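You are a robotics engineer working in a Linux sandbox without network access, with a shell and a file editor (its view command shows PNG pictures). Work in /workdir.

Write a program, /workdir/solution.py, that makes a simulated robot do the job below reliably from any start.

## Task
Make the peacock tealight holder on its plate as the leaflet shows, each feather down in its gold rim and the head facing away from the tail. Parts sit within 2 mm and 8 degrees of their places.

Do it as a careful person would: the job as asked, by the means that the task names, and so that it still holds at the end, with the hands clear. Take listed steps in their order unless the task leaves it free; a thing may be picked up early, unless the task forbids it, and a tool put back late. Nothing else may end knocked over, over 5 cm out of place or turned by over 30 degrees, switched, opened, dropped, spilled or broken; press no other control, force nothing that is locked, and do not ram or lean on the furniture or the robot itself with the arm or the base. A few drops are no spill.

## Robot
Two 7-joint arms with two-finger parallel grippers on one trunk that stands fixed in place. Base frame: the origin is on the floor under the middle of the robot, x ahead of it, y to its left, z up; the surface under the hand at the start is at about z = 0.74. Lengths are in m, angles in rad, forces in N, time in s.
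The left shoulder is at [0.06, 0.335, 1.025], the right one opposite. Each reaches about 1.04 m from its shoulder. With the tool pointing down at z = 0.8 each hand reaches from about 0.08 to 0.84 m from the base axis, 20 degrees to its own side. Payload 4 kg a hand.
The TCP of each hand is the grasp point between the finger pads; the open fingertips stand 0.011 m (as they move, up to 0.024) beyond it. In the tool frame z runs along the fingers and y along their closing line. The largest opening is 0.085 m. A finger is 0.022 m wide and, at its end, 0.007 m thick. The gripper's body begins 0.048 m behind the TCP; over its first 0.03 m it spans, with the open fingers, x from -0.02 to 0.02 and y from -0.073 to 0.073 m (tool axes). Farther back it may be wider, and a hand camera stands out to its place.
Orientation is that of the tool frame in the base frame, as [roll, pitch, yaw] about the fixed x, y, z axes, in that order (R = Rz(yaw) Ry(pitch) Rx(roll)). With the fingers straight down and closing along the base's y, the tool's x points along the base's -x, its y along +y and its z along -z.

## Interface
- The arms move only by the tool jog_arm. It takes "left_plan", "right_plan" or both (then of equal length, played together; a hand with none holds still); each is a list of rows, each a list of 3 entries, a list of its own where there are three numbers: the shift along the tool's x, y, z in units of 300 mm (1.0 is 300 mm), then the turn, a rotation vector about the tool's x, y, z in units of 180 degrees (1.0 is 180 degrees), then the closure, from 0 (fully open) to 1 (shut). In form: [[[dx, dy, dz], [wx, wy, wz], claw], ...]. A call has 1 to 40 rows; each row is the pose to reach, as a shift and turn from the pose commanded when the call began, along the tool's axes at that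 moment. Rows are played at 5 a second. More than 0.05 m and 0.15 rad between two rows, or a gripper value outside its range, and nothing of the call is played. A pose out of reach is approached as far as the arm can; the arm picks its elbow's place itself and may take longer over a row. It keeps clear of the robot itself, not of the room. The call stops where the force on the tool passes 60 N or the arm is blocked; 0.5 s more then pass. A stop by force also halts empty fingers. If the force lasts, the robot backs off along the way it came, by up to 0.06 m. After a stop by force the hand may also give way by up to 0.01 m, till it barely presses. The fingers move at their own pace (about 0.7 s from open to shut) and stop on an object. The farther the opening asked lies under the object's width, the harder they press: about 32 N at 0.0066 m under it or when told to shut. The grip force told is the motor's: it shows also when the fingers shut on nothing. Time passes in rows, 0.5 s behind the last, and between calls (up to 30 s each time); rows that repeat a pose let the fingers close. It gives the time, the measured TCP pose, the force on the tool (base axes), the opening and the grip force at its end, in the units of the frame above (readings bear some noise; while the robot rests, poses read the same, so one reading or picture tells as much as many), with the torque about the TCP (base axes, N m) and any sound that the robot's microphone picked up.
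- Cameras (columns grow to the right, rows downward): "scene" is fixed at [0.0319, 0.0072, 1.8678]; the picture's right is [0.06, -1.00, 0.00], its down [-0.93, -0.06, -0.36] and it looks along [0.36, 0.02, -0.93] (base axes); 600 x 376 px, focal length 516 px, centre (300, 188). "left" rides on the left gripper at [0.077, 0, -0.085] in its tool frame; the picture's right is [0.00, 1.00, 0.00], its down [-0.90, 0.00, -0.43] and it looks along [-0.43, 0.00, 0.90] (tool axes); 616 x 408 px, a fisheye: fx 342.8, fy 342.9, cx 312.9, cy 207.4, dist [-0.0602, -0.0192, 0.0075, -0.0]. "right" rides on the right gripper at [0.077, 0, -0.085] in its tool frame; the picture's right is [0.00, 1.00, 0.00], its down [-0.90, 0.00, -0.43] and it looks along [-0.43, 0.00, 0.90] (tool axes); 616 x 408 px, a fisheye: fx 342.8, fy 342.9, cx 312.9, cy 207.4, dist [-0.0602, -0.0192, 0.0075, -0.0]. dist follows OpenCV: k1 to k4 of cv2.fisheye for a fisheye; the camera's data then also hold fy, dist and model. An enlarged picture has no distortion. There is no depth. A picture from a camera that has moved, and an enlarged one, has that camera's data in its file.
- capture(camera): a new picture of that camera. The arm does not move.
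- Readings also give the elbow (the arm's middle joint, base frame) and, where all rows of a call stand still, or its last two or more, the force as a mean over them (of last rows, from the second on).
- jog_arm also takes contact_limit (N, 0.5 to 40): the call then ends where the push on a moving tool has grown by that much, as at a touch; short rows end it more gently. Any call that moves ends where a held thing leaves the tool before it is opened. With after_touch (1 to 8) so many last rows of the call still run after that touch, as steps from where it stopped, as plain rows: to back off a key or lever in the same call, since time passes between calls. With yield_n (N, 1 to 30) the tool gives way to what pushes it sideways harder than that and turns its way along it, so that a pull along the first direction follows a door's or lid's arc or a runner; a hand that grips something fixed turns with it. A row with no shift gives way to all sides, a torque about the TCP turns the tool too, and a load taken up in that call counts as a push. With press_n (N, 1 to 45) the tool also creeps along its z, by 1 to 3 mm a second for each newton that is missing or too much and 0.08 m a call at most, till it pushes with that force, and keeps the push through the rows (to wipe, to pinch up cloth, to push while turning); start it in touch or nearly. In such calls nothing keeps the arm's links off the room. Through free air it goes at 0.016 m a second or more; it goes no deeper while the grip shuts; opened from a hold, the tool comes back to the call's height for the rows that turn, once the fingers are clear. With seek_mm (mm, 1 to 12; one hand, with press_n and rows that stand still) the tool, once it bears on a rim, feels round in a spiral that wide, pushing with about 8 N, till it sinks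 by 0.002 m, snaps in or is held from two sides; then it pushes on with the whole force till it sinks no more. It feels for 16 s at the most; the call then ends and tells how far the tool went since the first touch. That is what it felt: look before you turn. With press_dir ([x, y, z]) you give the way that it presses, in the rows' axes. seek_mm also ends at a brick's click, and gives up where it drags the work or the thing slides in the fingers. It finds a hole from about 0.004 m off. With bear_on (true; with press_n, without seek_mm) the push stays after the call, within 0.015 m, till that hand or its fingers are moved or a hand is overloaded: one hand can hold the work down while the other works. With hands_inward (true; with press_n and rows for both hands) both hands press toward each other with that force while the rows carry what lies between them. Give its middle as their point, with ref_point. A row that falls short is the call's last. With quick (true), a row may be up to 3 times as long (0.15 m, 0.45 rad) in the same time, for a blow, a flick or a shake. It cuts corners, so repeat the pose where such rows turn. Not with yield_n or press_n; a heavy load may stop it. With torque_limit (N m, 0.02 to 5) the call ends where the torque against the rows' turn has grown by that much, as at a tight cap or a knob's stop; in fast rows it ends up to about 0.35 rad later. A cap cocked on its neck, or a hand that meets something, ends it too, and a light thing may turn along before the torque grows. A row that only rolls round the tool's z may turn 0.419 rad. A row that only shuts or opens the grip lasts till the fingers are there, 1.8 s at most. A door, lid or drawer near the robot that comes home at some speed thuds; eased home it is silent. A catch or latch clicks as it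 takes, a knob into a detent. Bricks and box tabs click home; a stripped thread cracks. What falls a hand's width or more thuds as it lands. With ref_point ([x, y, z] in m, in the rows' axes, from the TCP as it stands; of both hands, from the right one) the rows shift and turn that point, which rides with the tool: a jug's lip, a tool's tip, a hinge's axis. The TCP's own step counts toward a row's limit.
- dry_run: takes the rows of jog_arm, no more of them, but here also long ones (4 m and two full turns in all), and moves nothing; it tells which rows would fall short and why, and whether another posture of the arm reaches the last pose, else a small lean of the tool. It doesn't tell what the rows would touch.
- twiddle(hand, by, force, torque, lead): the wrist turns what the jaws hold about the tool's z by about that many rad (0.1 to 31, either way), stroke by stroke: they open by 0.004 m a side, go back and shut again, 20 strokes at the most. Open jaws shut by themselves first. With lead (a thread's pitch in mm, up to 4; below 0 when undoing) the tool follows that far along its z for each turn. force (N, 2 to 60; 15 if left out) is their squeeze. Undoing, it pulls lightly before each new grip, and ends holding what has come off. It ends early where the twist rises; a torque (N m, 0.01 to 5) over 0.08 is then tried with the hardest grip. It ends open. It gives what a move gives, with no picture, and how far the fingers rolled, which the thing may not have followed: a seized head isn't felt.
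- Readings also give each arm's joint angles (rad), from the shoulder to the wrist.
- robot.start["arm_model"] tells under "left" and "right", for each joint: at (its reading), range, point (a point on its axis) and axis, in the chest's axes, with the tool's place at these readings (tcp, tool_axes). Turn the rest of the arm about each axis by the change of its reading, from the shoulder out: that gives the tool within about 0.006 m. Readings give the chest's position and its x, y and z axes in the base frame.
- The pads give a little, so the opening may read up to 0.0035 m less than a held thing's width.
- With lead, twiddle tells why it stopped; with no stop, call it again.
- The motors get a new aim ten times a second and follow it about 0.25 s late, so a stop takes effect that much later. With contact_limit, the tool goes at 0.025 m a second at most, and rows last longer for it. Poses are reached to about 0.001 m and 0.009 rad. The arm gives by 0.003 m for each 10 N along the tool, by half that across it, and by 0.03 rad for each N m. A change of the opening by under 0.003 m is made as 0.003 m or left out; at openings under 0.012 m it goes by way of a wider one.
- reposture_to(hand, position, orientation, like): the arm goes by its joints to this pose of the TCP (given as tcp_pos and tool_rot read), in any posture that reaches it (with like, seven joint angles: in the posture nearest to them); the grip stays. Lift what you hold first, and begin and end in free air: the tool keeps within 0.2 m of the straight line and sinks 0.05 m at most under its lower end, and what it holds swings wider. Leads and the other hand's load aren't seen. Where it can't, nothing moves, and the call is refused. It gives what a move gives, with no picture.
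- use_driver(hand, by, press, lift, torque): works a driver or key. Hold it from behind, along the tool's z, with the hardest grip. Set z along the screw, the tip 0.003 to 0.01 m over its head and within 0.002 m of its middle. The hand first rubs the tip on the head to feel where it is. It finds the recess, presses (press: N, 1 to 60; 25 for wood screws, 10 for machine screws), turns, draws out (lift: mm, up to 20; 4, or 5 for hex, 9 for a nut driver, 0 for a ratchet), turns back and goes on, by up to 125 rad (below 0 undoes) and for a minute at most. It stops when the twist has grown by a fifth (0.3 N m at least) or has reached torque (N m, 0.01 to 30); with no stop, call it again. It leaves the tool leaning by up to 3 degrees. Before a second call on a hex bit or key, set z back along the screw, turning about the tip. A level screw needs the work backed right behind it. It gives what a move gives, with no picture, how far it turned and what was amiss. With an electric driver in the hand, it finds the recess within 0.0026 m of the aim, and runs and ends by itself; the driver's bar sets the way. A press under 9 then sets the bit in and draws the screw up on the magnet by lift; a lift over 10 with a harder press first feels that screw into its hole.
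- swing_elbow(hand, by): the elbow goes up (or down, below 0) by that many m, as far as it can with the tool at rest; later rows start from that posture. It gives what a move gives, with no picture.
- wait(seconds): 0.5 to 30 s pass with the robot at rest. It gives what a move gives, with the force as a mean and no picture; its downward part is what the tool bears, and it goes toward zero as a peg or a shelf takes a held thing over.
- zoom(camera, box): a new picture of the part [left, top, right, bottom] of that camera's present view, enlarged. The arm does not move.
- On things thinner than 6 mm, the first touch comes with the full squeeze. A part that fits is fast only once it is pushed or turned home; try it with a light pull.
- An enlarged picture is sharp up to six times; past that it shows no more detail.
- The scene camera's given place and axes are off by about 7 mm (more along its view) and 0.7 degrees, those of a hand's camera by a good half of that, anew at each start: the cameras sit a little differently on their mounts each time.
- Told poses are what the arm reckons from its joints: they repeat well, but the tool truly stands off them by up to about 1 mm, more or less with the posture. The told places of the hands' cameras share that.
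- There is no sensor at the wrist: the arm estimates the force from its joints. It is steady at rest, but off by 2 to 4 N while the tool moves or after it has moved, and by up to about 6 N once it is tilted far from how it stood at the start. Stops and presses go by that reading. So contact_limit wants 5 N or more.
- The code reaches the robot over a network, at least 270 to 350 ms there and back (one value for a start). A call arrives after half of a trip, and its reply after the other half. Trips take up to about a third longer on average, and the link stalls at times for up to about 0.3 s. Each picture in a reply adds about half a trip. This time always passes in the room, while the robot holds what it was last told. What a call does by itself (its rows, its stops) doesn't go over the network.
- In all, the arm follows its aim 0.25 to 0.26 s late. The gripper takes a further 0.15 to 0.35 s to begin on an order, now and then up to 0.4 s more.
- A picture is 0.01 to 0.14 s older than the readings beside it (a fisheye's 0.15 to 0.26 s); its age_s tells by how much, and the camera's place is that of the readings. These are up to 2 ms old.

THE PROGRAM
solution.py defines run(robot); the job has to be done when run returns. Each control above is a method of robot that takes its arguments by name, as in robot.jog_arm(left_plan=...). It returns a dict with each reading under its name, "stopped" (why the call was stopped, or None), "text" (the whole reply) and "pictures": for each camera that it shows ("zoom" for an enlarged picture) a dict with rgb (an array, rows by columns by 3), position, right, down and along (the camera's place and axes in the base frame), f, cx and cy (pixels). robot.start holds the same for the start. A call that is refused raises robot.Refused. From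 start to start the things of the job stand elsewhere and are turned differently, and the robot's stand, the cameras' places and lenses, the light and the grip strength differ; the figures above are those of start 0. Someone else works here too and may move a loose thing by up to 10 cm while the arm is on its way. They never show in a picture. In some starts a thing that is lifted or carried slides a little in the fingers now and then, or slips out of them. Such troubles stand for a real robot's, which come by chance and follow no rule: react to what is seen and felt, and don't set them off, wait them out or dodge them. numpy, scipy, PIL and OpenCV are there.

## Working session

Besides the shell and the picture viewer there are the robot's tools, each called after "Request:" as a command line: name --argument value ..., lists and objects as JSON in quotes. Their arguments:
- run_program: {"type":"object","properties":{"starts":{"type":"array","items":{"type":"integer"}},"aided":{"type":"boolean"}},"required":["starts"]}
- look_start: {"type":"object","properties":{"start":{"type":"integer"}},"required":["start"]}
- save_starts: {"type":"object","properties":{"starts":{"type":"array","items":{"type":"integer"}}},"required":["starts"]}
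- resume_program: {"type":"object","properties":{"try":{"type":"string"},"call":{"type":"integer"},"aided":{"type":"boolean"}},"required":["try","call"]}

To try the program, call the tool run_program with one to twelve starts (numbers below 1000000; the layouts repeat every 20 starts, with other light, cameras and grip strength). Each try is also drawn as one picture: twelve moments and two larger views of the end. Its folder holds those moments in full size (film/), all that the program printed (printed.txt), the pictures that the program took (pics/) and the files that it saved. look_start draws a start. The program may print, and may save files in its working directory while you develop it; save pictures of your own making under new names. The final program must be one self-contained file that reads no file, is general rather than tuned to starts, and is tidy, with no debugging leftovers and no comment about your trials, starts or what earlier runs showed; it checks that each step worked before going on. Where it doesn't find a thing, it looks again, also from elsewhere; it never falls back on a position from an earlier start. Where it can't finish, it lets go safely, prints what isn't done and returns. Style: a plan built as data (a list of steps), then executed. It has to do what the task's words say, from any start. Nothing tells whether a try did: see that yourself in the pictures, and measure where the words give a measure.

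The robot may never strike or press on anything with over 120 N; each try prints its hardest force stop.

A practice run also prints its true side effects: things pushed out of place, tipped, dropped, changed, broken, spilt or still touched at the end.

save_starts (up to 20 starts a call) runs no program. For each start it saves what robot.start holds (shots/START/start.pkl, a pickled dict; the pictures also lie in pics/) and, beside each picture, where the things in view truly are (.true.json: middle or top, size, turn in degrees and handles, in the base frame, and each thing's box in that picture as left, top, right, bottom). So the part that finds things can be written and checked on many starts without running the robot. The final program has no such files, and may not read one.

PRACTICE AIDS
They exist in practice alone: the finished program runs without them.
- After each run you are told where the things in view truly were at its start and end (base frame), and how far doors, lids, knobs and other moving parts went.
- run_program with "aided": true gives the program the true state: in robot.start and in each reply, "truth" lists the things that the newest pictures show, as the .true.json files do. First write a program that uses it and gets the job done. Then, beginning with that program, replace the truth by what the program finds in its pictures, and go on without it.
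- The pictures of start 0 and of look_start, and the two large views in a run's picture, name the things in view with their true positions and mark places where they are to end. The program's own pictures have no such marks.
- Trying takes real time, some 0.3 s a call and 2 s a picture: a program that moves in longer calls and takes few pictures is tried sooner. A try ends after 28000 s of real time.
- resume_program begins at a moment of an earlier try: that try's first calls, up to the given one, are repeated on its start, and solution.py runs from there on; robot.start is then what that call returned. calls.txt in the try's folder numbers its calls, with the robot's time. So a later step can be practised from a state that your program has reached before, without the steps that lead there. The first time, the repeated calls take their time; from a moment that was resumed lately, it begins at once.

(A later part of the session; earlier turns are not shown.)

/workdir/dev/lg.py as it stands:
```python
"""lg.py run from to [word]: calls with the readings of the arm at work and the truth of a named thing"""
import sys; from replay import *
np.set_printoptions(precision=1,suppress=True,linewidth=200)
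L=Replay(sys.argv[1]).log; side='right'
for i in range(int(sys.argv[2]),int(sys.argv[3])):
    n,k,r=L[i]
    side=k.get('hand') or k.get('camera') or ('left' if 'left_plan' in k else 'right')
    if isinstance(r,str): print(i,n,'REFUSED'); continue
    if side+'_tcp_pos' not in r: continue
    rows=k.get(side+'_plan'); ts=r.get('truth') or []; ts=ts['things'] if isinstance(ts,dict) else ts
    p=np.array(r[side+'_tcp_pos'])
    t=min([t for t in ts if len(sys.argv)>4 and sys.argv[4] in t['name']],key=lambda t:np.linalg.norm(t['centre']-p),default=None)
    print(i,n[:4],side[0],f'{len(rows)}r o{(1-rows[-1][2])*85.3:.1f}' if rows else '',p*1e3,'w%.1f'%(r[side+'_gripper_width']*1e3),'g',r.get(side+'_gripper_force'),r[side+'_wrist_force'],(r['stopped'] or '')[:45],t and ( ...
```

Request:
run_program --starts '[6,9,12,15,16,0]' --aided true

```text
start 6: the program ran to its end; ended at 1318 s after 750 calls; force stops 0; side effects: none; picture: runs/020_start6/film.png
truly, at the start (base frame, m): peacock plate middle [0.513, 0.025, 0.772], turned -90.0 degrees; purple silk bangle middle [0.343, -0.12, 0.754], turned -176.0 degrees; gold silk bangle middle [0.344, -0.29, 0.755], turned -27.0 degrees; purple silk bangle middle [0.48, -0.301, 0.756], turned -180.0 degrees; candle cup middle [0.492, -0.152, 0.761], turned 81.0 degrees; tealight middle [0.591, -0.143, 0.759], turned 84.0 degrees; peacock head middle [0.588, -0.24, 0.791], turned 6.0 degrees; large teal feather middle [0.747, 0.251, 0.746], turned 46.0 degrees; large blue feather middle [0.622, 0.21, 0.757], turned -50.0 degrees; large teal feather middle [0.404, 0.409, 0.746], turned 30.0 degrees; large blue feather middle [0.618, 0.373, 0.757], turned -117.0 degrees; large teal feather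 middle [0.494, 0.325, 0.757], turned -121.0 degrees; large blue feather middle [0.437, 0.281, 0.757], turned 41.0 degrees; large teal feather middle [0.437, 0.193, 0.757], turned 172.0 degrees; small green feather middle [0.628, 0.324, 0.757], turned 85.0 degrees; small green feather middle [0.534, 0.225, 0.757], turned 167.0 degrees
truly, at the end (base frame, m): peacock plate middle [0.513, 0.025, 0.772], turned -90.0 degrees; purple silk bangle middle [0.495, 0.025, 0.768], turned -173.0 degrees; gold silk bangle middle [0.495, 0.025, 0.778], turned -26.0 degrees; purple silk bangle middle [0.495, 0.025, 0.788], turned 177.0 degrees; candle cup middle [0.495, 0.024, 0.794], turned 81.0 degrees; tealight middle [0.495, 0.025, 0.806], turned 83.0 degrees; peacock head middle [0.429, 0.025, 0.803], turned -89.0 degrees; large teal feather middle [0.58, 0.074, 0.769], turned 30.0 degrees; large blue feather middle [0.593, 0.025, 0.769], turned 0.0 degrees; large teal feather middle [0.495, 0.123, 0.769], turned 90.0 degrees; large blue feather middle [0.544, 0.11, 0.769], turned 60.0 degrees; large teal feather middle [0.58, -0.024, 0.769], turned -31.0 degrees; large blue feather middle [0.544, -0.06, 0.769], turned -60.0 degrees; large teal feather middle [0.495, -0.073, 0.769], turned -89.0 degrees; small green feather middle [0.544, 0.063, 0.769], turned 38.0 degrees; small green feather middle [0.544, -0.013, 0.769], turned -39.0 degrees
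peacock head in its socket: the peacock head has moved in the fingers
The peacock tealight holder is finished.
calls 750 sim 1318 cpu 73 real 897

start 9: the program ran to its end; ended at 1899 s after 923 calls; force stops 0; side effects: none; picture: runs/020_start9/film.png
truly, at the start (base frame, m): peacock plate middle [0.462, 0.025, 0.772], turned -90.0 degrees; purple silk bangle middle [0.291, -0.002, 0.754], turned 173.0 degrees; gold silk bangle middle [0.293, -0.322, 0.751], turned -54.0 degrees; purple silk bangle middle [0.418, -0.266, 0.756], turned -107.0 degrees; candle cup middle [0.478, -0.174, 0.761], turned -84.0 degrees; tealight middle [0.617, -0.227, 0.748], turned 117.0 degrees; peacock head middle [0.54, -0.302, 0.791], turned 26.0 degrees; large teal feather middle [0.65, 0.28, 0.746], turned 78.0 degrees; large blue feather middle [0.578, 0.266, 0.757], turned 139.0 degrees; large teal feather middle [0.533, 0.404, 0.746], turned -133.0 degrees; large blue feather middle [0.33, 0.246, 0.757], turned 140.0 degrees; large teal feather middle [0.374, 0.326, 0.757], turned -71.0 degrees; large blue feather middle [0.49, 0.337, 0.757], turned -30.0 degrees; large teal feather middle [0.478, 0.272, 0.757], turned -35.0 degrees; small green feather middle [0.588, 0.328, 0.757], turned -97.0 degrees; small green feather middle [0.38, 0.268, 0.757], turned -155.0 degrees
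truly, at the end (base frame, m): peacock plate middle [0.462, 0.025, 0.772], turned -90.0 degrees; purple silk bangle middle [0.29, -0.002, 0.754], turned 173.0 degrees; gold silk bangle middle [0.293, -0.322, 0.751], turned -54.0 degrees; purple silk bangle middle [0.418, -0.266, 0.756], turned -107.0 degrees; candle cup middle [0.479, -0.173, 0.761], turned -85.0 degrees; tealight middle [0.617, -0.227, 0.748], turned 117.0 degrees; peacock head middle [0.54, -0.302, 0.791], turned 26.0 degrees; large teal feather middle [0.65, 0.28, 0.746], turned 78.0 degrees; large blue feather middle [0.578, 0.266, 0.757], turned 139.0 degrees; large teal feather middle [0.533, 0.404, 0.746], turned -133.0 degrees; large blue feather middle [0.331, 0.246, 0.757], turned 140.0 degrees; large teal feather middle [0.374, 0.326, 0.757], turned -71.0 degrees; large blue feather middle [0.49, 0.337, 0.757], turned -30.0 degrees; large teal feather middle [0.478, 0.272, 0.757], turned -35.0 degrees; small green feather middle [0.46, -0.035, 0.769], turned -77.0 degrees; small green feather middle [0.437, -0.159, 0.757], turned -113.0 degrees
small green feather in inner rim 1: the fingers did not close on the small green feather
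small green feather in inner rim 1: the small green feather has moved in the fingers
small green feather in inner rim 1: the small green feather has moved in the fingers
small green feather in inner rim 1: the small green feather has moved in the fingers
small green feather in inner rim 1: the small green feather has moved in the fingers
small green feather in inner rim 1: the small green feather has moved in the fingers
small green feather in inner rim 1: the small green feather has moved in the fingers
small green feather in inner rim 1: the small green feather has moved in the fingers
small green feather in inner rim 1: the small green feather has moved in the fingers
small green feather in inner rim 1: the small green feather has moved in the fingers
small green feather in inner rim 1: the small green feather has moved in the fingers
small green feather in inner rim 1: the small green feather has moved in the fingers
small green feather in inner rim 1: the small green feather has moved in the fingers
small green feather in inner rim 1: the small green feather has moved in the fingers
small green feather in inner rim 2: the small green feather has moved in the fingers
Not done: small green feather in inner rim 3; small green feather in inner rim 4; small green feather in inner rim 5; large teal feather in outer rim 1; large teal feather in outer rim 3; large teal feather in outer rim 5; large teal feather in outer rim 7; large blue feather in outer rim 2; large blue feather in outer rim 4; large blue feather in outer rim 6; purple bangle number 1 on the post; gold bangle number 2 on the post; purple bangle number 3 on the post; candle cup in the post; tealight in the cup; peacock head in its socket
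calls 923 sim 1899 cpu 73 real 1170

start 12: the program ran to its end; ended at 1139 s after 531 calls; force stops 0; side effects: none; picture: runs/020_start12/film.png
truly, at the start (base frame, m): peacock plate middle [0.413, -0.175, 0.772], turned -90.0 degrees; purple silk bangle middle [0.326, -0.351, 0.756], turned -1.0 degrees; gold silk bangle middle [0.26, -0.508, 0.754], turned 167.0 degrees; purple silk bangle middle [0.366, -0.571, 0.745], turned 147.0 degrees; candle cup middle [0.553, -0.519, 0.758], turned 160.0 degrees; tealight middle [0.551, -0.45, 0.755], turned 9.0 degrees; peacock head middle [0.402, -0.465, 0.791], turned 98.0 degrees; large teal feather middle [0.453, 0.055, 0.757], turned -98.0 degrees; large blue feather middle [0.585, 0.077, 0.746], turned 11.0 degrees; large teal feather middle [0.291, 0.105, 0.757], turned -80.0 degrees; large blue feather middle [0.257, 0.003, 0.757], turned -60.0 degrees; large teal feather middle [0.311, 0.222, 0.746], turned 162.0 degrees; large blue feather middle [0.371, 0.222, 0.746], turned 14.0 degrees; large teal feather middle [0.251, -0.114, 0.757], turned 41.0 degrees; small green feather middle [0.534, 0.125, 0.757], turned -28.0 degrees; small green feather middle [0.231, 0.111, 0.746], turned -76.0 degrees
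truly, at the end (base frame, m): peacock plate middle [0.413, -0.175, 0.772], turned -90.0 degrees; purple silk bangle middle [0.326, -0.351, 0.756], turned -1.0 degrees; gold silk bangle middle [0.26, -0.508, 0.754], turned 167.0 degrees; purple silk bangle middle [0.366, -0.571, 0.745], turned 147.0 degrees; candle cup middle [0.554, -0.519, 0.758], turned 160.0 degrees; tealight middle [0.551, -0.45, 0.755], turned 10.0 degrees; peacock head middle [0.402, -0.465, 0.791], turned 98.0 degrees; large teal feather middle [0.453, 0.055, 0.757], turned -98.0 degrees; large blue feather middle [0.585, 0.077, 0.746], turned 11.0 degrees; large teal feather middle [0.291, 0.105, 0.757], turned -80.0 degrees; large blue feather middle [0.257, 0.003, 0.757], turned -60.0 degrees; large teal feather middle [0.311, 0.222, 0.746], turned 162.0 degrees; large blue feather middle [0.371, 0.222, 0.746], turned 14.0 degrees; large teal feather middle [0.251, -0.114, 0.757], turned 41.0 degrees; small green feather middle [0.458, -0.175, 0.769], turned 0.0 degrees; small green feather middle [0.385, 0.009, 0.757], turned 15.0 degrees
small green feather in inner rim 2: the small green feather has moved in the fingers
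small green feather in inner rim 4: the fingers did not close on the small green feather
Not done: small green feather in inner rim 5; large teal feather in outer rim 1; large teal feather in outer rim 3; large teal feather in outer rim 5; large teal feather in outer rim 7; large blue feather in outer rim 2; large blue feather in outer rim 4; large blue feather in outer rim 6; purple bangle number 1 on the post; gold bangle number 2 on the post; purple bangle number 3 on the post; candle cup in the post; tealight in the cup; peacock head in its socket
calls 531 sim 1138 cpu 50 real 668

start 15: the program ran to its end; ended at 4114 s after 2176 calls; force stops 0; side effects: none; picture: runs/020_start15/film.png
truly, at the start (base frame, m): peacock plate middle [0.413, -0.175, 0.772], turned -90.0 degrees; purple silk bangle middle [0.234, -0.353, 0.752], turned 43.0 degrees; gold silk bangle middle [0.26, -0.45, 0.756], turned -16.0 degrees; purple silk bangle middle [0.389, -0.497, 0.756], turned -24.0 degrees; candle cup middle [0.55, -0.508, 0.759], turned 82.0 degrees; tealight middle [0.496, -0.336, 0.759], turned 0.0 degrees; peacock head middle [0.488, -0.501, 0.791], turned -173.0 degrees; large teal feather middle [0.582, 0.084, 0.746], turned 147.0 degrees; large blue feather middle [0.527, 0.027, 0.757], turned -154.0 degrees; large teal feather middle [0.435, 0.212, 0.746], turned 67.0 degrees; large blue feather middle [0.304, 0.012, 0.757], turned 42.0 degrees; large teal feather middle [0.492, 0.215, 0.746], turned 79.0 degrees; large blue feather middle [0.315, 0.185, 0.746], turned 153.0 degrees; large teal feather middle [0.418, 0.02, 0.757], turned -135.0 degrees; small green feather middle [0.265, 0.136, 0.757], turned -62.0 degrees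; small green feather middle [0.258, 0.068, 0.757], turned -98.0 degrees
truly, at the end (base frame, m): peacock plate middle [0.452, -0.131, 0.772], turned -90.0 degrees; purple silk bangle middle [0.434, -0.131, 0.768], turned 9.0 degrees; gold silk bangle middle [0.435, -0.131, 0.778], turned -21.0 degrees; purple silk bangle middle [0.434, -0.131, 0.788], turned -22.0 degrees; candle cup middle [0.434, -0.131, 0.794], turned 100.0 degrees; tealight middle [0.434, -0.131, 0.806], turned 16.0 degrees; peacock head middle [0.369, -0.132, 0.803], turned -89.0 degrees; large teal feather middle [0.52, -0.18, 0.769], turned -30.0 degrees; large blue feather middle [0.484, -0.216, 0.769], turned -59.0 degrees; large teal feather middle [0.434, -0.033, 0.769], turned 91.0 degrees; large blue feather middle [0.533, -0.131, 0.769], turned 1.0 degrees; large teal feather middle [0.519, -0.082, 0.769], turned 30.0 degrees; large blue feather middle [0.483, -0.046, 0.769], turned 61.0 degrees; large teal feather middle [0.435, -0.229, 0.769], turned -87.0 degrees; small green feather middle [0.449, -0.071, 0.769], turned 77.0 degrees; small green feather middle [0.484, -0.093, 0.769], turned 40.0 degrees
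small green feather in inner rim 3: the small green feather has moved in the fingers
large blue feather in outer rim 6: the large blue feather has moved in the fingers
candle cup in the post: no candle cup was found
candle cup in the post: no candle cup was found
candle cup in the post: no candle cup was found
candle cup in the post: no candle cup was found
candle cup in the post: no candle cup was found
candle cup in the post: no candle cup was found
candle cup in the post: no candle cup was found
candle cup in the post: no candle cup was found
candle cup in the post: no candle cup was found
candle cup in the post: no candle cup was found
candle cup in the post: no candle cup was found
candle cup in the post: no clear way was found for the right arm
tealight in the cup: the tealight has moved in the fingers
tealight in the cup: the tealight has moved in the fingers
The peacock tealight holder is finished.
calls 2176 sim 4114 cpu 264 real 2724

start 16: the program ran to its end; ended at 1086 s after 534 calls; force stops 0; side effects: none; picture: runs/020_start16/film.png
truly, at the start (base frame, m): peacock plate middle [0.579, -0.177, 0.772], turned 94.0 degrees; purple silk bangle middle [0.396, -0.375, 0.756], turned 129.0 degrees; gold silk bangle middle [0.456, -0.494, 0.756], turned 49.0 degrees; purple silk bangle middle [0.577, -0.567, 0.745], turned 29.0 degrees; candle cup middle [0.545, -0.37, 0.761], turned -90.0 degrees; tealight middle [0.656, -0.407, 0.759], turned 25.0 degrees; peacock head middle [0.593, -0.471, 0.791], turned 107.0 degrees; large teal feather middle [0.644, 0.004, 0.757], turned -17.0 degrees; large blue feather middle [0.787, 0.058, 0.746], turned 56.0 degrees; large teal feather middle [0.592, 0.227, 0.746], turned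 9.0 degrees; large blue feather middle [0.417, -0.089, 0.757], turned 7.0 degrees; large teal feather middle [0.639, 0.199, 0.746], turned 155.0 degrees; large blue feather middle [0.536, 0.127, 0.757], turned -153.0 degrees; large teal feather middle [0.462, 0.059, 0.757], turned -92.0 degrees; small green feather middle [0.415, -0.048, 0.757], turned -169.0 degrees; small green feather middle [0.419, -0.17, 0.757], turned 126.0 degrees
truly, at the end (base frame, m): peacock plate middle [0.579, -0.177, 0.772], turned 94.0 degrees; purple silk bangle middle [0.396, -0.375, 0.756], turned 129.0 degrees; gold silk bangle middle [0.456, -0.494, 0.756], turned 49.0 degrees; purple silk bangle middle [0.577, -0.567, 0.745], turned 29.0 degrees; candle cup middle [0.545, -0.37, 0.761], turned -90.0 degrees; tealight middle [0.656, -0.407, 0.759], turned 25.0 degrees; peacock head middle [0.593, -0.471, 0.791], turned 107.0 degrees; large teal feather middle [0.644, 0.004, 0.757], turned -17.0 degrees; large blue feather middle [0.787, 0.058, 0.746], turned 56.0 degrees; large teal feather middle [0.592, 0.227, 0.746], turned 9.0 degrees; large blue feather middle [0.417, -0.089, 0.757], turned 7.0 degrees; large teal feather middle [0.639, 0.199, 0.746], turned 155.0 degrees; large blue feather middle [0.536, 0.127, 0.757], turned -153.0 degrees; large teal feather middle [0.462, 0.059, 0.757], turned -92.0 degrees; small green feather middle [0.545, -0.141, 0.769], turned 146.0 degrees; small green feather middle [0.577, -0.117, 0.769], turned 108.0 degrees
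small green feather in inner rim 1: the fingers did not close on the small green feather
small green feather in inner rim 4: the small green feather has moved in the fingers
Not done: small green feather in inner rim 5; large teal feather in outer rim 1; large teal feather in outer rim 3; large teal feather in outer rim 5; large teal feather in outer rim 7; large blue feather in outer rim 2; large blue feather in outer rim 4; large blue feather in outer rim 6; purple bangle number 1 on the post; gold bangle number 2 on the post; purple bangle number 3 on the post; candle cup in the post; tealight in the cup; peacock head in its socket
calls 534 sim 1085 cpu 47 real 649

start 0: the program ran to its end; ended at 1559 s after 839 calls; force stops 0; side effects: none; picture: runs/020_start0/film.png
truly, at the start (base frame, m): peacock plate middle [0.412, 0.025, 0.772], turned -90.0 degrees; purple silk bangle middle [0.254, -0.163, 0.756], turned 89.0 degrees; gold silk bangle middle [0.373, -0.188, 0.756], turned -2.0 degrees; purple silk bangle middle [0.497, -0.361, 0.745], turned -144.0 degrees; candle cup middle [0.235, -0.047, 0.757], turned -100.0 degrees; tealight middle [0.533, -0.16, 0.759], turned -172.0 degrees; peacock head middle [0.405, -0.365, 0.78], turned 1.0 degrees; large teal feather middle [0.459, 0.187, 0.757], turned -48.0 degrees; large blue feather middle [0.538, 0.264, 0.757], turned 10.0 degrees; large teal feather middle [0.28, 0.414, 0.746], turned -98.0 degrees; large blue feather middle [0.232, 0.014, 0.749], turned 94.0 degrees; large teal feather middle [0.336, 0.409, 0.746], turned 32.0 degrees; large blue feather middle [0.305, 0.329, 0.757], turned 123.0 degrees; large teal feather middle [0.347, 0.224, 0.757], turned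 65.0 degrees; small green feather middle [0.255, 0.125, 0.757], turned -32.0 degrees; small green feather middle [0.223, 0.344, 0.746], turned -113.0 degrees
truly, at the end (base frame, m): peacock plate middle [0.413, 0.025, 0.772], turned -90.0 degrees; purple silk bangle middle [0.395, 0.024, 0.768], turned 88.0 degrees; purple silk bangle middle [0.395, 0.025, 0.788], turned -143.0 degrees; candle cup middle [0.395, 0.025, 0.794], turned -101.0 degrees; tealight middle [0.395, 0.025, 0.806], turned -172.0 degrees; peacock head middle [0.329, 0.025, 0.803], turned -90.0 degrees; large teal feather middle [0.395, -0.073, 0.769], turned -89.0 degrees; large blue feather middle [0.493, 0.025, 0.769], turned 0.0 degrees; large teal feather middle [0.395, 0.123, 0.769], turned 90.0 degrees; large blue feather middle [0.444, -0.059, 0.769], turned -60.0 degrees; large teal feather middle [0.48, 0.074, 0.769], turned 30.0 degrees; large blue feather middle [0.444, 0.11, 0.769], turned 61.0 degrees; large teal feather middle [0.48, -0.024, 0.769], turned -30.0 degrees; small green feather middle [0.41, -0.035, 0.769], turned -76.0 degrees; small green feather middle [0.409, 0.085, 0.769], turned 77.0 degrees; small green feather middle [0.457, 0.025, 0.769], turned 0.0 degrees
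large teal feather in outer rim 7: the large teal feather has moved in the fingers
tealight in the cup: the tealight has moved in the fingers
peacock head in its socket: the peacock head has moved in the fingers
The peacock tealight holder is finished.
calls 839 sim 1559 cpu 86 real 1031
```

```bash
cd /workdir/dev && awk '{print $4,$9}' /tmp/mon.txt | sort -n | tail -1; cat > tw.sh <<'E'
#!/bin/bash
# tw.sh run from to [width]: all trace lines in a range of calls
grep -v "^      " /workdir/runs/$1/trace.txt | awk -F'[][ ]+' -v a=$2 -v b=$3 '$2>=a && $2<=b' | grep -v "insert TROUBLE\|attempt TROUBLE\|calibrate\|survey" | sed 's/  */ /g; s/small green feather/green/g; s/large \(teal\|blue\) feather/\1/g; s/examine \(\w*\).*->/ex \1/; s/measure_load/ml/; s/track_plate/tp/' | cut -c1-${4:-150}
E
chmod +x tw.sh; ./tw.sh 020_start9 45 160; echo; ./tw.sh 020_start9 740 830
```

```text
2073 0.66
[ 45 184] ex right peacock head [ 538.8 -298.1 751.5 -0. -0. -64.1] s0.63 n1 mid [ 540.2 -300.9 792.1] TRUE peacock head [ 540. -302. 791.] yaw26 tilt
[ 50 192] ex right green [ 268.5 109.3 751.5 -178.8 -0.9 174.7] s0.85 n1 mid [264.7 109.5 745.7] TRUE purple silk [291. -2. 754.] yaw173 tilt18 
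[ 50 192] choose_grasp right w16 gap3.5 lean120 cost53.3 [-17.1 0. -11.3 0. 60. 0. ] tool [ 285.7 107.9 762.6 -177.5 -60.8 172.5] 
[ 56 208] STOPPED jog_arm stopped in row 5 (right hand): the force on the tool changed by as much as was asked; the commanded pose now lies on the row
[ 57 210] pick TROUBLE the fingers did not close on the green
[ 65 219] ex right green [377. 266.5 751.5 0. -0. 24.7] s1.00 n1 mid [380.4 268.1 756.7] TRUE small green [380. 268. 757.] yaw-155 tilt0 
[ 70 225] ex right blue [326.2 250.4 751.5 0. -0. -40. ] s1.00 n1 mid [330.6 246.8 756.9] TRUE large blue f [330. 246. 757.] yaw140 tilt0 
[ 70 225] choose_grasp right w16 gap3.5 lean0 cost-1.8 [ 0. 0. 28.7 180. 0. 180. ] tool [ 377. 266.5 780.3 180. 0. -155.3] 
[ 77 237] ml s1.00 d[-0.4 -0.2] yaw-0.5 mid [-4.2 -0.2 23. ] TRUE small green [-4.5 -0.2 23.2] yaw-1 tilt0 
[ 78 239] pick opening 14.4 F 37.5 load [ -0.5 0.1 28.9 -180. 0. -179.5] 
[ 82 255] ml s1.00 d[ 0. -0.] yaw-0.0 mid [-4.2 -0.2 23. ] TRUE small green [-4.2 1.2 23. ] yaw-0 tilt0 
[ 82 255] tp True s0.98/207 d[ 1.5 1.4 -0. 0. 0. 0. ] 
[ 84 257] ml s1.00 d[ 0.1 -0. ] yaw0.2 mid [-4.1 -0.2 23. ] TRUE small green [-4.1 0.6 22.9] yaw-0 tilt0 
[ 84 257] tp True s0.93/162 d[ 0. -0.1 -0. 0. 0. -0. ] 
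[ 84 257] line_up True off [ 0.4 -0.1 5.4 -0.2 -0.2 0.1] aim-tcp [0.2 0.2 0.3] 
[ 86 260] ml s0.00 d[ 0. -0.] yaw0.0 mid [-4.2 -0.2 23. ] TRUE small green [-4.1 0.8 23.4] yaw-0 tilt0 
[ 93 272] lay_down green [ 400.2 -168. 751.6 0.3 0. 104.2] s0.80 n2 
[ 99 279] ex right green [ 400.3 -167.5 751.5 0. 0. 103.9] s0.97 n1 mid [ 399.4 -163.9 756.4] TRUE small green [ 398. -164. 757.] yaw-76 tilt0 
[ 99 279] choose_grasp right w16 gap3.5 lean0 cost-1.8 [ 0. 0. 28.7 180. 0. 180. ] tool [ 400.3 -167.5 780.3 180. -0. -76.1] 
[ 106 291] ml s1.00 d[-0.4 -0.2] yaw-1.3 mid [-3.9 -0.2 22.9] TRUE small green [-4.2 1. 23.3] yaw-1 tilt0 
[ 107 293] pick opening 14.4 F 38.2 load [ -0.2 0.1 28.8 -180. 0. -178.7] 
[ 109 296] ml s1.00 d[-0.1 -0. ] yaw-0.3 mid [-4. -0.3 22.9] TRUE small green [-3.8 0.8 23. ] yaw-1 tilt0 
[ 109 296] tp True s0.95/197 d[ 0.1 0.3 -0. 0. 0. -0. ] 
[ 111 298] ml s1.00 d[-0.1 -0. ] yaw-0.8 mid [-4. -0.3 22.9] TRUE small green [-4. 0.5 23.7] yaw-2 tilt0 
[ 111 298] tp True s0.93/164 d[-0.1 -0. -0. 0. 0. 0. ] 
[ 111 298] line_up True off [ 0.1 0.1 6.4 -0.3 -0.2 -0.5] aim-tcp [ 0.1 -0.3 -0.2] 
[ 113 301] ml s0.00 d[-0. 0.] yaw0.0 mid [-3.9 -0.2 22.9] TRUE small green [-4.6 1. 23.1] yaw-2 tilt0 
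[ 117 308] STOPPED jog_arm stopped in row 4 (right hand): the force on the tool changed by as much as was asked; the commanded pose now lies on the ro
[ 118 309] STOPPED jog_arm stopped in row 4 (right hand): the force on the tool changed by as much as was asked; the commanded pose now lies on the ro
[ 121 314] lay_down green [ 460.1 -167. 772.6 -0.1 -0.1 103.6] s0.80 n2 
[ 127 320] ex right green [ 460.4 -166.5 771.6 -0.3 -0.2 104.4] s0.92 n1 mid [ 459.4 -162.9 777.5] TRUE small green [ 458. -163. 778.] yaw-76 tilt0 
[ 132 327] ex right candle cup [ 479.1 -173.3 751.5 -0. -0. 0.3] s0.82 n1 mid [ 479.1 -173.3 761.3] TRUE candle cup [ 478. -174. 761.] yaw-84 tilt0 
[ 132 327] choose_grasp right w16 gap3.5 lean0 cost-1.8 [ 0. 0. 28.7 180. 0. 180. ] tool [ 460.3 -166.6 800.4 -179.7 0.2 -75.6] 
[ 139 338] ml s1.00 d[-0.1 -0.1] yaw1.2 mid [-4.1 -0.1 22.6] TRUE small green [-3.8 0.9 22. ] yaw1 tilt3 
[ 140 340] pick opening 14.9 F 28.4 load [ -0.4 0.2 28.5 -180. 0. 178.8] 
[ 142 342] ml s1.00 d[-0. -0.] yaw0.5 mid [-4.1 -0.1 22.6] TRUE small green [-3.2 0.7 21.3] yaw0 tilt3 
[ 142 342] tp True s0.92/204 d[-0.1 -0.2 -0. 0. 0. -0.1] 
[ 144 345] ml s1.00 d[ 0. -0.] yaw0.7 mid [-4.1 -0.2 22.6] TRUE small green [-3. 0.7 21.8] yaw1 tilt3 
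[ 144 345] tp True s0.96/172 d[-0. 0.3 -0. 0. 0. 0. ] 
[ 144 345] line_up True off [ 0. 0. 6.9 0.2 -0. 0.3] aim-tcp [ 0.1 -0.2 -0.3] 
[ 146 347] ml s0.00 d[-0. -0.] yaw0.0 mid [-4.1 -0.1 22.6] TRUE small green [-3.1 0.8 22.4] yaw1 tilt3 
[ 153 360] lay_down green [ 400.1 -167.8 751.9 0.2 -0. 104.2] s0.80 n2 
[ 159 366] ex right green [ 400. -168.9 751.5 0. 0. 102.9] s0.96 n1 mid [ 399.2 -165.3 756.8] TRUE small green [ 398. -166. 757.] yaw-77 tilt0 
[ 159 366] choose_grasp right w16 gap3.5 lean0 cost-1.8 [ 0. 0. 28.7 180. 0. 180. ] tool [ 400. -168.9 780.3 180. -0. -77.1] 

[ 743 1450] pick opening 11.3 F 24.4 load [ -21.4 13.4 6. -90. 0. -123.2] 
[ 749 1466] lay_down green [357.1 176. 762.1] s0.80 n2 
[ 749 1466] attempt ==== green in inner rim 3 False 
[ 757 1483] ex left green [358. 171.2 758.4 90.3 25.4 95.6] s0.96 n1 mid [363.6 175.1 756.8] TRUE large blue f [331. 246. 757.] yaw140 tilt0 
[ 757 1483] choose_grasp left w12 gap3.5 lean90 cost34.9 [ -20.9 13.4 6. -90. 0. -123.2] tool [365.4 158.7 779.5 179.7 31.5 -84.7] 
[ 764 1497] pick opening 11.3 F 28.2 load [ -21.6 13.7 6. -90. 0. -123.2] 
[ 770 1513] lay_down green [357.1 176.1 762.6] s0.80 n2 
[ 770 1513] attempt ==== green in inner rim 3 False 
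[ 778 1531] ex left green [357.2 169. 758.6 90.3 26.9 99.7] s0.89 n1 mid [362.4 173.2 756.9] TRUE large blue f [331. 246. 757.] yaw140 tilt0 
[ 778 1531] choose_grasp left w12 gap3.5 lean90 cost34.7 [ -20.9 13.4 6. -90. 0. -123.2] tool [365.3 157.6 780. 179.7 30. -80.6] 
[ 785 1545] pick opening 11.3 F 22.7 load [ -21.3 13.4 6. -90. 0. -123.2] 
[ 791 1561] lay_down green [357.5 176.1 762.3] s0.80 n2 
[ 791 1561] attempt ==== green in inner rim 3 False 
[ 799 1580] ex left green [357.5 169.7 758.6 89.6 24.8 98.7] s0.91 n1 mid [362.8 173.9 757.1] TRUE large blue f [331. 246. 757.] yaw140 tilt0 
[ 799 1580] choose_grasp left w12 gap3.5 lean90 cost34.8 [ -20.9 13.4 6. -90. 0. -123.2] tool [ 365.3 157.3 779.6 -179.6 32. -80.9] 
[ 806 1597] pick opening 11.3 F 23.6 load [ -21.3 13.8 6. -90. 0. -123.2] 
[ 812 1612] lay_down green [357.6 176.3 762.6] s0.80 n2 
[ 812 1612] attempt ==== green in inner rim 3 False 
[ 820 1630] ex left green [356.8 169.5 758.4 89.6 25. 99.9] s0.96 n1 mid [362. 173.8 756.8] TRUE large blue f [331. 246. 757.] yaw140 tilt0 
[ 820 1630] choose_grasp left w12 gap3.5 lean90 cost35.1 [ -20.9 13.4 6. -90. 0. -123.2] tool [ 364.9 157.4 779.4 -179.5 31.8 -79.6] 
[ 827 1643] pick opening 11.3 F 25.3 load [ -21.1 13.3 6. -90. 0. -123.2] 
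```

```bash
cd /workdir/dev && ./tw.sh 020_start12 200 310 | grep -v "tp True"; echo; ./tw.sh 020_start16 200 310 | grep -v "tp True"
```

```text
[ 201 440] ml s0.98 d[-0.3 -0.1] yaw-1.2 mid [ 3.8 -0.1 22.9] TRUE small green [ 17.3 -37.6 29.3] yaw141 tilt0 
[ 203 442] ml s1.00 d[-0.2 -0. ] yaw-1.5 mid [ 3.9 -0.1 22.9] TRUE small green [ 17.1 -38.5 28.7] yaw141 tilt0 
[ 203 442] line_up True off [ 0.3 -0. 5.6 0. -0.1 -0.3] aim-tcp [-0.4 -0.1 0.4] 
[ 205 444] ml s1.00 d[ 0.1 -0.1] yaw-0.1 mid [ 4.1 -0.1 22.9] TRUE small green [ 16.8 -38.2 23.3] yaw141 tilt0 
[ 205 444] insert True off [ 0.8 0.1 0.2 0. -0.1 1.1] force [-0.9 0.8 0.2] 
[ 212 455] inspect green in inner rim 4: True [ 0.1 0.1 -0.7 0.8 -1. -0.3] 0.82 0.71 0.84 0.84 0.90 0.90 TRUE small green [16.6 38.2 5.7] yaw142 tilt0
[ 212 455] attempt ==== green in inner rim 4 True 
[ 217 464] ex left green [220.8 100.2 750.8 179.9 0.4 108.1] s0.79 n1 mid [219.7 103.7 744.9] TRUE small green [219. 104. 746.] yaw-72 tilt180 
[ 217 464] choose_grasp left w16 gap3.5 lean150 cost70.3 [ -6.8 -1.2 -18.5 0. -30. -170. ] tool [ 221.7 93.4 769.4 -179.8 29.6 -81.8] 
[ 225 479] pick opening 14.3 F 25.2 load [ -6.9 -1.2 -18.1 0. -30. -170. ] 
[ 233 500] lay_down green [378.6 9.4 763.4] s0.80 n2 
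[ 233 500] attempt ==== green in inner rim 5 False 
[ 240 511] ex left green [384.2 17.4 757.7 -86.9 24. 161. ] s0.67 n1 mid [378.9 13. 756.4] TRUE small green [378. 13. 757.] yaw-18 tilt90 
[ 240 511] choose_grasp left w12 gap3.5 lean90 cost35.6 [-19.3 -15.9 6. -90. 0. -56.8] tool [ 392.9 9. 780.3 -176.6 -32.7 157.9] 
[ 247 527] pick opening 11.2 F 25.5 load [-19.5 -16.1 6. -90. 0. -56.8] 
[ 248 527] REFUSED reposture_to it found no way there; nothing moved
[ 255 554] lay_down green [380.2 11.4 761.4] s0.80 n2 
[ 255 554] attempt ==== green in inner rim 5 False 
[ 261 562] ex left green [ 386.5 13. 757.6 -88.2 25.7 -174.4] s0.96 n1 mid [383.6 6.8 756.2] TRUE small green [383. 7. 757.] yaw6 tilt90 
[ 261 562] choose_grasp left w12 gap3.5 lean90 cost35.5 [-19.3 -15.9 6. 90. 0. 123.2] tool [397.4 8.6 780.5 178.1 31.1 3.9] 
[ 268 581] pick opening 11.2 F 25.6 load [-19. -16.2 6. 90. 0. 123.2] 
[ 274 597] lay_down green [380. 12.3 762. ] s0.80 n2 
[ 274 597] attempt ==== green in inner rim 5 False 
[ 280 609] ex left green [ 384.7 17.4 758.2 -90.3 24.8 -146. ] s0.88 n1 mid [385.3 10.6 756.7] TRUE small green [384. 10. 757.] yaw34 tilt90 
[ 280 609] choose_grasp left w12 gap3.5 lean90 cost35.0 [-20.9 -13.4 6. 90. 0. 123.2] tool [ 399.2 19.8 779.2 -179.6 32. 34.3] 
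[ 287 622] pick opening 11.2 F 30.6 load [-21.1 -13.8 6. 90. 0. 123.2] 
[ 293 638] lay_down green [380.6 11. 762.1] s0.80 n2 
[ 293 638] attempt ==== green in inner rim 5 False 
[ 300 649] ex left green [ 385.9 11.9 757.9 -90.3 25.6 -178.3] s0.97 n1 mid [382.8 5.9 756.3] TRUE small green [382. 6. 757.] yaw2 tilt90 
[ 300 649] choose_grasp left w12 gap3.5 lean90 cost35.5 [-20.9 -13.4 6. 90. 0. 123.2] tool [ 399.2 6.2 779. -179.7 31.3 2. ] 
[ 307 663] pick opening 11.2 F 27.5 load [-21. -13.5 6. 90. 0. 123.2] 

[ 200 392] ml s1.00 d[-0. -0.] yaw0.1 mid [ 4. -0.2 22.6] TRUE small green [ 51.2 -59.5 50.2] yaw105 tilt0 
[ 202 394] ml s0.80 d[ 0. -0.] yaw0.4 mid [ 4. -0.2 22.6] TRUE small green [ 51.3 -59.7 29.3] yaw105 tilt0 
[ 202 394] line_up True off [-0. 0.1 6.5 0.3 -0. 0.5] aim-tcp [ 0.2 -0.4 0. ] 
[ 204 396] ml s1.00 d[0.1 0.2] yaw-0.5 mid [ 4.1 -0. 22.6] TRUE small green [ 51.2 -60.2 23. ] yaw105 tilt0 
[ 204 396] insert True off [ 0.1 -0.5 0.1 0.3 0. -0.4] force [0. 1.2 3.1] 
[ 211 406] inspect green in inner rim 4: True [-0.4 -0.2 -0.4 0.4 0.1 -0.3] 0.98 0.89 0.88 0.88 0.90 0.89 TRUE small green [51.6 58.9 6. ] yaw104 tilt
[ 211 406] attempt ==== green in inner rim 4 True 
[ 216 411] ex right green [ 369.5 -236.4 750.1 179.8 -1.9 179.6] s0.98 n1 mid [ 365.6 -236.4 744.4] TRUE purple silk [ 396. -375. 756.] yaw129 tilt21 
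[ 216 411] choose_grasp right w16 gap3.5 lean130 cost58.3 [-14. 0. -14. 0. 50. 0.] tool [ 384. -236.6 763.7 179.6 -51.9 179.9] 
[ 223 430] pick opening 14.7 F 17.0 load [-14.1 0. -14. 0. 50. 0. ] 
[ 223 430] route right 4 legs 
[ 232 452] lay_down green [466.6 -20.1 763.6] s0.80 n2 
[ 232 452] attempt ==== green in inner rim 5 False 
[ 240 472] ex right green [459.8 -7.4 758.9 -90. 26.1 -83.2] s1.00 n1 mid [466. -10. 757.3] TRUE large teal f [462. 59. 757.] yaw-92 tilt0 
[ 240 472] choose_grasp right w12 gap3.5 lean90 cost34.7 [-20.9 -13.4 6. 90. 0. 123.2] tool [464.2 6.1 780.2 180. 30.7 96.8] 
[ 247 486] pick opening 11.2 F 17.7 load [-20.9 -13.6 6. 90. 0. 123.2] 
[ 254 503] lay_down green [ 476.4 -317.4 761.8] s0.80 n2 
[ 254 503] attempt ==== green in inner rim 5 False 
[ 261 515] ex right green [ 479.2 -312.9 758.3 -90.4 24.9 -112.6] s0.98 n1 mid [ 483.3 -318.3 756.7] TRUE candle cup [ 545. -370. 761.] yaw-90 tilt0 
[ 261 515] choose_grasp right w12 gap3.5 lean90 cost34.8 [-20.9 -13.4 6. 90. 0. 123.2] tool [ 489.9 -302.9 779.2 -179.6 31.9 67.8] 
[ 268 529] pick opening 11.2 F 15.8 load [-21.4 -13.6 6. 90. 0. 123.2] 
[ 274 545] lay_down green [ 476.6 -317.8 761.4] s0.80 n2 
[ 274 545] attempt ==== green in inner rim 5 False 
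[ 281 557] ex right green [ 479. -311.9 758.4 -90.4 25.8 -112.3] s0.95 n1 mid [ 483.2 -317.2 756.8] TRUE candle cup [ 545. -370. 761.] yaw-90 tilt0 
[ 281 557] choose_grasp right w12 gap3.5 lean90 cost34.7 [-20.9 -13.4 6. 90. 0. 123.2] tool [ 489.6 -302.2 779.6 -179.6 31. 68.1] 
[ 288 570] pick opening 11.7 F 15.8 load [-21. -13.4 6. 90. 0. 123.2] 
[ 294 586] lay_down green [ 476.5 -318.4 761.6] s0.80 n2 
[ 294 586] attempt ==== green in inner rim 5 False 
[ 301 599] ex right green [ 478.9 -310.2 758.3 -90.2 24.9 -117.4] s0.98 n1 mid [ 482.6 -315.9 756.8] TRUE candle cup [ 545. -370. 761.] yaw-90 tilt0 
[ 301 599] choose_grasp right w12 gap3.5 lean90 cost34.8 [-20.9 -13.4 6. 90. 0. 123.2] tool [ 490.5 -301.1 779.3 -179.7 32. 62.9] 
[ 308 612] pick opening 11.7 F 18.1 load [-21.4 -14.1 6. 90. 0. 123.2] 
```

```bash
cd /workdir/dev && for r in 020_start0 020_start6 020_start12 020_start15 020_start16; do echo == $r; ./tw.sh $r 0 9999 135 | grep -v "^\[[0-9 ]*\] tp True\|line_up True" | grep -B3 "line_up TROUBLE\|pick TROUBLE\|ml s0.[0-5].*" | grep -v "^--" | head -32; done
```

```text
== 020_start0
[ 348 695] ml s1.00 d[-0. 0.] yaw0.1 mid [-11.4 -0.1 21.3] TRUE large teal f [-12. 0.8 21.2] yaw-0 tilt0 
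[ 350 697] ml s0.97 d[0. 0.1] yaw0.1 mid [-11.4 -0.1 21.3] TRUE large teal f [-11.8 1.1 21.9] yaw-1 tilt0 
[ 352 699] ml s1.00 d[ 0. -0.] yaw-0.7 mid [-11.4 -0.2 21.3] TRUE large teal f [-12.2 0.6 21.1] yaw-0 tilt0 
[ 354 701] ml s0.00 d[0. 0.] yaw0.0 mid [-11.4 -0.1 21.3] TRUE large teal f [-12. 0.4 21.2] yaw-0 tilt0 
[ 704 1328] choose_grasp right w38 gap3.5 lean0 cost-2.1 [ 0. 0. 30.7 180. 0. -15. ] tool [ 534.2 -160.3 782. -180. -0. -15.2] 
[ 711 1341] ml s0.60 d[-0.1 -0.5] yaw0.0 mid [-0. -0.5 23.1] TRUE tealight [-1.4 -0.8 23.3] yaw-154 tilt0 
[ 712 1343] pick opening 38.1 F 31.3 load [ -0.1 0. 31.1 180. 0. -15. ] 
[ 715 1346] ml s0.58 d[-0.6 -0.2] yaw0.0 mid [-0.4 -0.2 23.1] TRUE tealight [-1.1 -0.3 23.6] yaw-154 tilt0 
[ 716 1348] line_up TROUBLE the tealight has moved in the fingers
== 020_start6
[ 637 1131] refind_plate [493.4 24.9 763. 0. -0. 0.2] 
[ 644 1145] ex right tealight [ 591.3 -144.6 751. -0. -0. -0. ] s0.92 n1 mid [ 591.3 -144.6 758.5] TRUE tealight [ 591. -143. 759.] yaw
[ 644 1145] choose_grasp right w38 gap3.5 lean0 cost-2.1 [ 0. 0. 30.7 180. 0. 90. ] tool [ 591.3 -144.6 781.7 180. 0. 90. ] 
[ 651 1158] ml s0.56 d[-0.4 -0.1] yaw0.0 mid [-0.6 -0.1 23. ] TRUE tealight [ 0.7 -0.6 22.9] yaw-2 tilt0 
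== 020_start12
[ 77 236] choose_grasp left w16 gap3.5 lean0 cost-1.8 [ 0. 0. 28.7 180. 0. 180. ] tool [ 358.8 31.9 780. -180. 0. -36.5] 
[ 84 249] ml s0.90 d[ 0.6 -0. ] yaw0.3 mid [-3.2 -0. 22.9] TRUE large teal f [-98.2 -18.4 23.4] yaw-44 tilt0 
[ 85 251] pick opening 14.3 F 34.9 load [ 0.5 0. 28.8 -180. 0. 179.7] 
[ 89 257] ml s0.36 d[-0. -0.1] yaw0.6 mid [-3.2 -0.1 22.9] TRUE purple silk [-11.1 181.5 63.9] yaw37 tilt0 
[ 90 259] line_up TROUBLE the green has moved in the fingers
[ 163 377] attempt ==== green in inner rim 4 False 
[ 169 384] ex left green [460.8 199.6 740.3 0. 0. 110.2] s0.99 n1 mid [459.5 203.1 745.7] TRUE large blue f [371. 222. 746.] yaw14 tilt
[ 169 384] choose_grasp left w16 gap3.5 lean0 cost-1.8 [ 0. 0. 28.7 180. 0. 0. ] tool [ 460.8 199.6 769. -180. 0. 110.2] 
[ 177 400] pick TROUBLE the fingers did not close on the green
== 020_start15
[ 119 309] pick opening 14.7 F 19.5 load [ -0.7 -0.2 28.4 180. 0. 179.2] 
[ 121 312] ml s1.00 d[-0.1 -0. ] yaw0.5 mid [-4.5 0.2 22.5] TRUE large blue f [ 24.5 -158.5 63.4] yaw-154 tilt0 
[ 123 314] ml s1.00 d[-0. -0.] yaw0.5 mid [-4.4 0.2 22.5] TRUE large blue f [ 24.3 -158.1 40. ] yaw-154 tilt0 
[ 125 316] ml s0.00 d[-0. 0.] yaw-0.0 mid [-4.4 0.2 22.5] TRUE large blue f [ 24.7 -158.1 34.3] yaw-154 tilt0 
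[ 196 424] attempt ==== green in inner rim 4 True 
[ 201 430] ex left green [266.4 132.1 751.3 -0. 0. 117.7] s0.97 n1 mid [264.7 135.4 756.1] TRUE small green [265. 136. 757.] yaw-62 til
[ 201 430] choose_grasp left w16 gap3.5 lean0 cost-1.8 [ 0. 0. 28.7 180. 0. 0. ] tool [266.4 132.1 780.1 180. 0. 117.7] 
[ 208 443] ml s0.56 d[0.2 0.1] yaw-0.4 mid [ 3.7 0.1 22.8] TRUE small green [ 3.3 1. 23.2] yaw-179 tilt0 
[ 453 845] pick opening 22.1 F 19.0 load [ -3.2 0.4 28.9 -180. 0. 169.4] 
[ 456 850] ml s1.00 d[-0.1 -0.1] yaw-0.6 mid [-8.9 1.1 23. ] TRUE large blue f [-10.6 0.4 23.4] yaw10 tilt0 
[ 458 852] ml s1.00 d[0.1 0. ] yaw-0.3 mid [-8.8 1.2 23. ] TRUE large blue f [-9.7 1.2 22.9] yaw10 tilt0 
[ 460 854] ml s0.00 d[-0. -0.] yaw0.0 mid [-8.8 1.2 23. ] TRUE large blue f [-10.1 0.9 23.3] yaw10 tilt0 
[2060 3937] choose_grasp right w38 gap3.5 lean0 cost-2.1 [ 0. 0. 30.7 180. 0. 45. ] tool [ 496.6 -335.3 782. 180. 0. 42. ] 
[2067 3950] ml s0.73 d[-0.2 0.2] yaw-0.0 mid [-0.1 0.2 22.7] TRUE tealight [-1.7 0.2 22.8] yaw-42 tilt0 
[2068 3952] pick opening 38.1 F 24.6 load [ -0. 0.2 30.7 -180. 0. 45. ] 
[2070 3954] ml s0.55 d[-0.1 0.2] yaw-0.0 mid [-0.3 0.3 22.7] TRUE tealight [-1.6 -0.4 23.1] yaw-43 tilt0 
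[2071 3956] line_up TROUBLE the tealight has moved in the fingers
[2082 3972] choose_grasp right w38 gap3.5 lean0 cost-2.1 [ 0. 0. 30.7 180. 0. 60. ] tool [316. -0.9 782. 180. 0. 58.4] 
[2089 3984] ml s0.62 d[-0.3 0.3] yaw0.0 mid [-0.2 0.3 23.3] TRUE tealight [-1.1 -1. 23.6] yaw-43 tilt0 
[2090 3986] pick opening 38.1 F 24.5 load [ -0.2 0.3 31.3 -180. 0. 60. ] 
[2093 3989] ml s0.58 d[-0.4 0.3] yaw-0.0 mid [-0.6 0.6 23.3] TRUE tealight [-1.2 -0.9 23.1] yaw-43 tilt0 
[2094 3991] line_up TROUBLE the tealight has moved in the fingers
== 020_start16
[ 51 159] ex right green [ 369.3 -236.5 751.4 -180. -0. -179.9] s0.99 n1 mid [ 365.6 -236.5 745.5] TRUE small green [ 419. -170. 757.] 
[ 51 159] choose_grasp right w16 gap3.5 lean120 cost51.7 [-17.1 0. -11.3 0. 60. 0. ] tool [ 386.5 -236.5 762.7 -179.9 -60. -179.9] 
[ 57 172] STOPPED jog_arm stopped in row 4 (right hand): the force on the tool changed by as much as was asked; the commanded pose now 
[ 58 173] pick TROUBLE the fingers did not close on the green
[ 168 344] pick opening 14.7 F 18.4 load [ -0.3 -0.1 28.8 -180. 0. -0.7] 
[ 172 353] ml s1.00 d[-0.1 0. ] yaw0.1 mid [ 3.9 -0.1 22.9] TRUE small green [ 51.6 -59.9 50.6] yaw105 tilt0 
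[ 174 355] ml s0.89 d[-0. 0.] yaw-0.1 mid [ 3.9 -0.1 22.9] TRUE small green [ 51.3 -59.8 29.2] yaw105 tilt0 
[ 176 358] ml s0.00 d[-0. 0.] yaw-0.0 mid [ 4. -0.1 22.9] TRUE small green [ 51. -60.2 22.7] yaw105 tilt0 
```

```bash
cd /workdir/dev && (python rec.py 020_start0 020_start12 020_start9 020_start16 > /tmp/r1.txt 2>&1 & python rec.py 020_start15 020_start6 > /tmp/r2.txt 2>&1; wait); grep -h "replay\|Error" /tmp/r1.txt /tmp/r2.txt; for r in 020_start0 020_start6; do ./tw.sh $r 650 9999 135 | grep -B4 "head has moved" | head -5; done; python lg.py 020_start12 173 178 green; python lg.py 020_start16 53 59;  python lg.py 020_start9 52 58
```

```text
173 jog_ l 5r o23.0 [459.5 199.8 769. ] w23.1 g 0.1 [-1.7, 0.4, 0.1]  (array([219., 104., 746.]), 180, -72.0)
174 jog_ l 2r o7.0 [459.6 199.9 769. ] w6.4 g 0.0 [-1.5, -0.2, 0.0]  (array([219., 104., 746.]), 180, -72.0)
175 jog_ l 2r o23.0 [459.6 199.9 769. ] w22.4 g 0.1 [-1.7, 0.1, 0.0]  (array([219., 104., 746.]), 180, -72.0)
176 jog_ l 1r o23.0 [459.4 199.8 795. ] w22.4 g 0.1 [-2.0, -0.4, 0.2]  (array([219., 104., 746.]), 180, -72.0)
177 repo l  [499.3 230.9 845.3] w22.4 g 0.0 [-1.0, -1.1, 0.6]  (array([219., 104., 746.]), 180, -72.0)
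53 jog_ r 2r o23.0 [ 412.6 -237.2  776.7] w22.9 g 0.0 [-0.1, -0.9, 0.6]  
55 jog_ r 1r o23.0 [ 401.2 -237.   770.8] w22.9 g 0.1 [1.7, 0.0, -0.7]  
56 jog_ r 6r o23.0 [ 399.3 -236.6  769.5] w22.9 g 0.1 [0.4, 0.4, 2.5] stopped in row 4 (right hand): the force on t 
57 jog_ r 1r o23.0 [ 423.5 -236.6  783.1] w22.9 g 0.2 [1.9, -0.6, -0.9]  
58 jog_ r 1r o23.0 [ 424.  -237.   803.5] w22.9 g 0.1 [0.9, -1.2, -0.4]  
52 jog_ r 2r o23.0 [308.9 105.2 776.5] w22.8 g 0.1 [-0.7, -1.0, -1.3]  
54 jog_ r 1r o23.0 [299.5 106.3 770.9] w22.8 g 0.1 [-0.5, -0.7, -1.0]  
55 jog_ r 6r o23.0 [291.3 106.9 767.6] w22.8 g 0.0 [-2.1, 0.1, 0.8] stopped in row 5 (right hand): the force on t 
56 jog_ r 1r o23.0 [317.  104.7 780.5] w22.8 g 0.0 [0.1, -0.6, -0.9]  
57 jog_ r 1r o23.0 [316.8 105.2 800.3] w22.8 g 0.0 [-0.6, -0.2, -1.4]  
```

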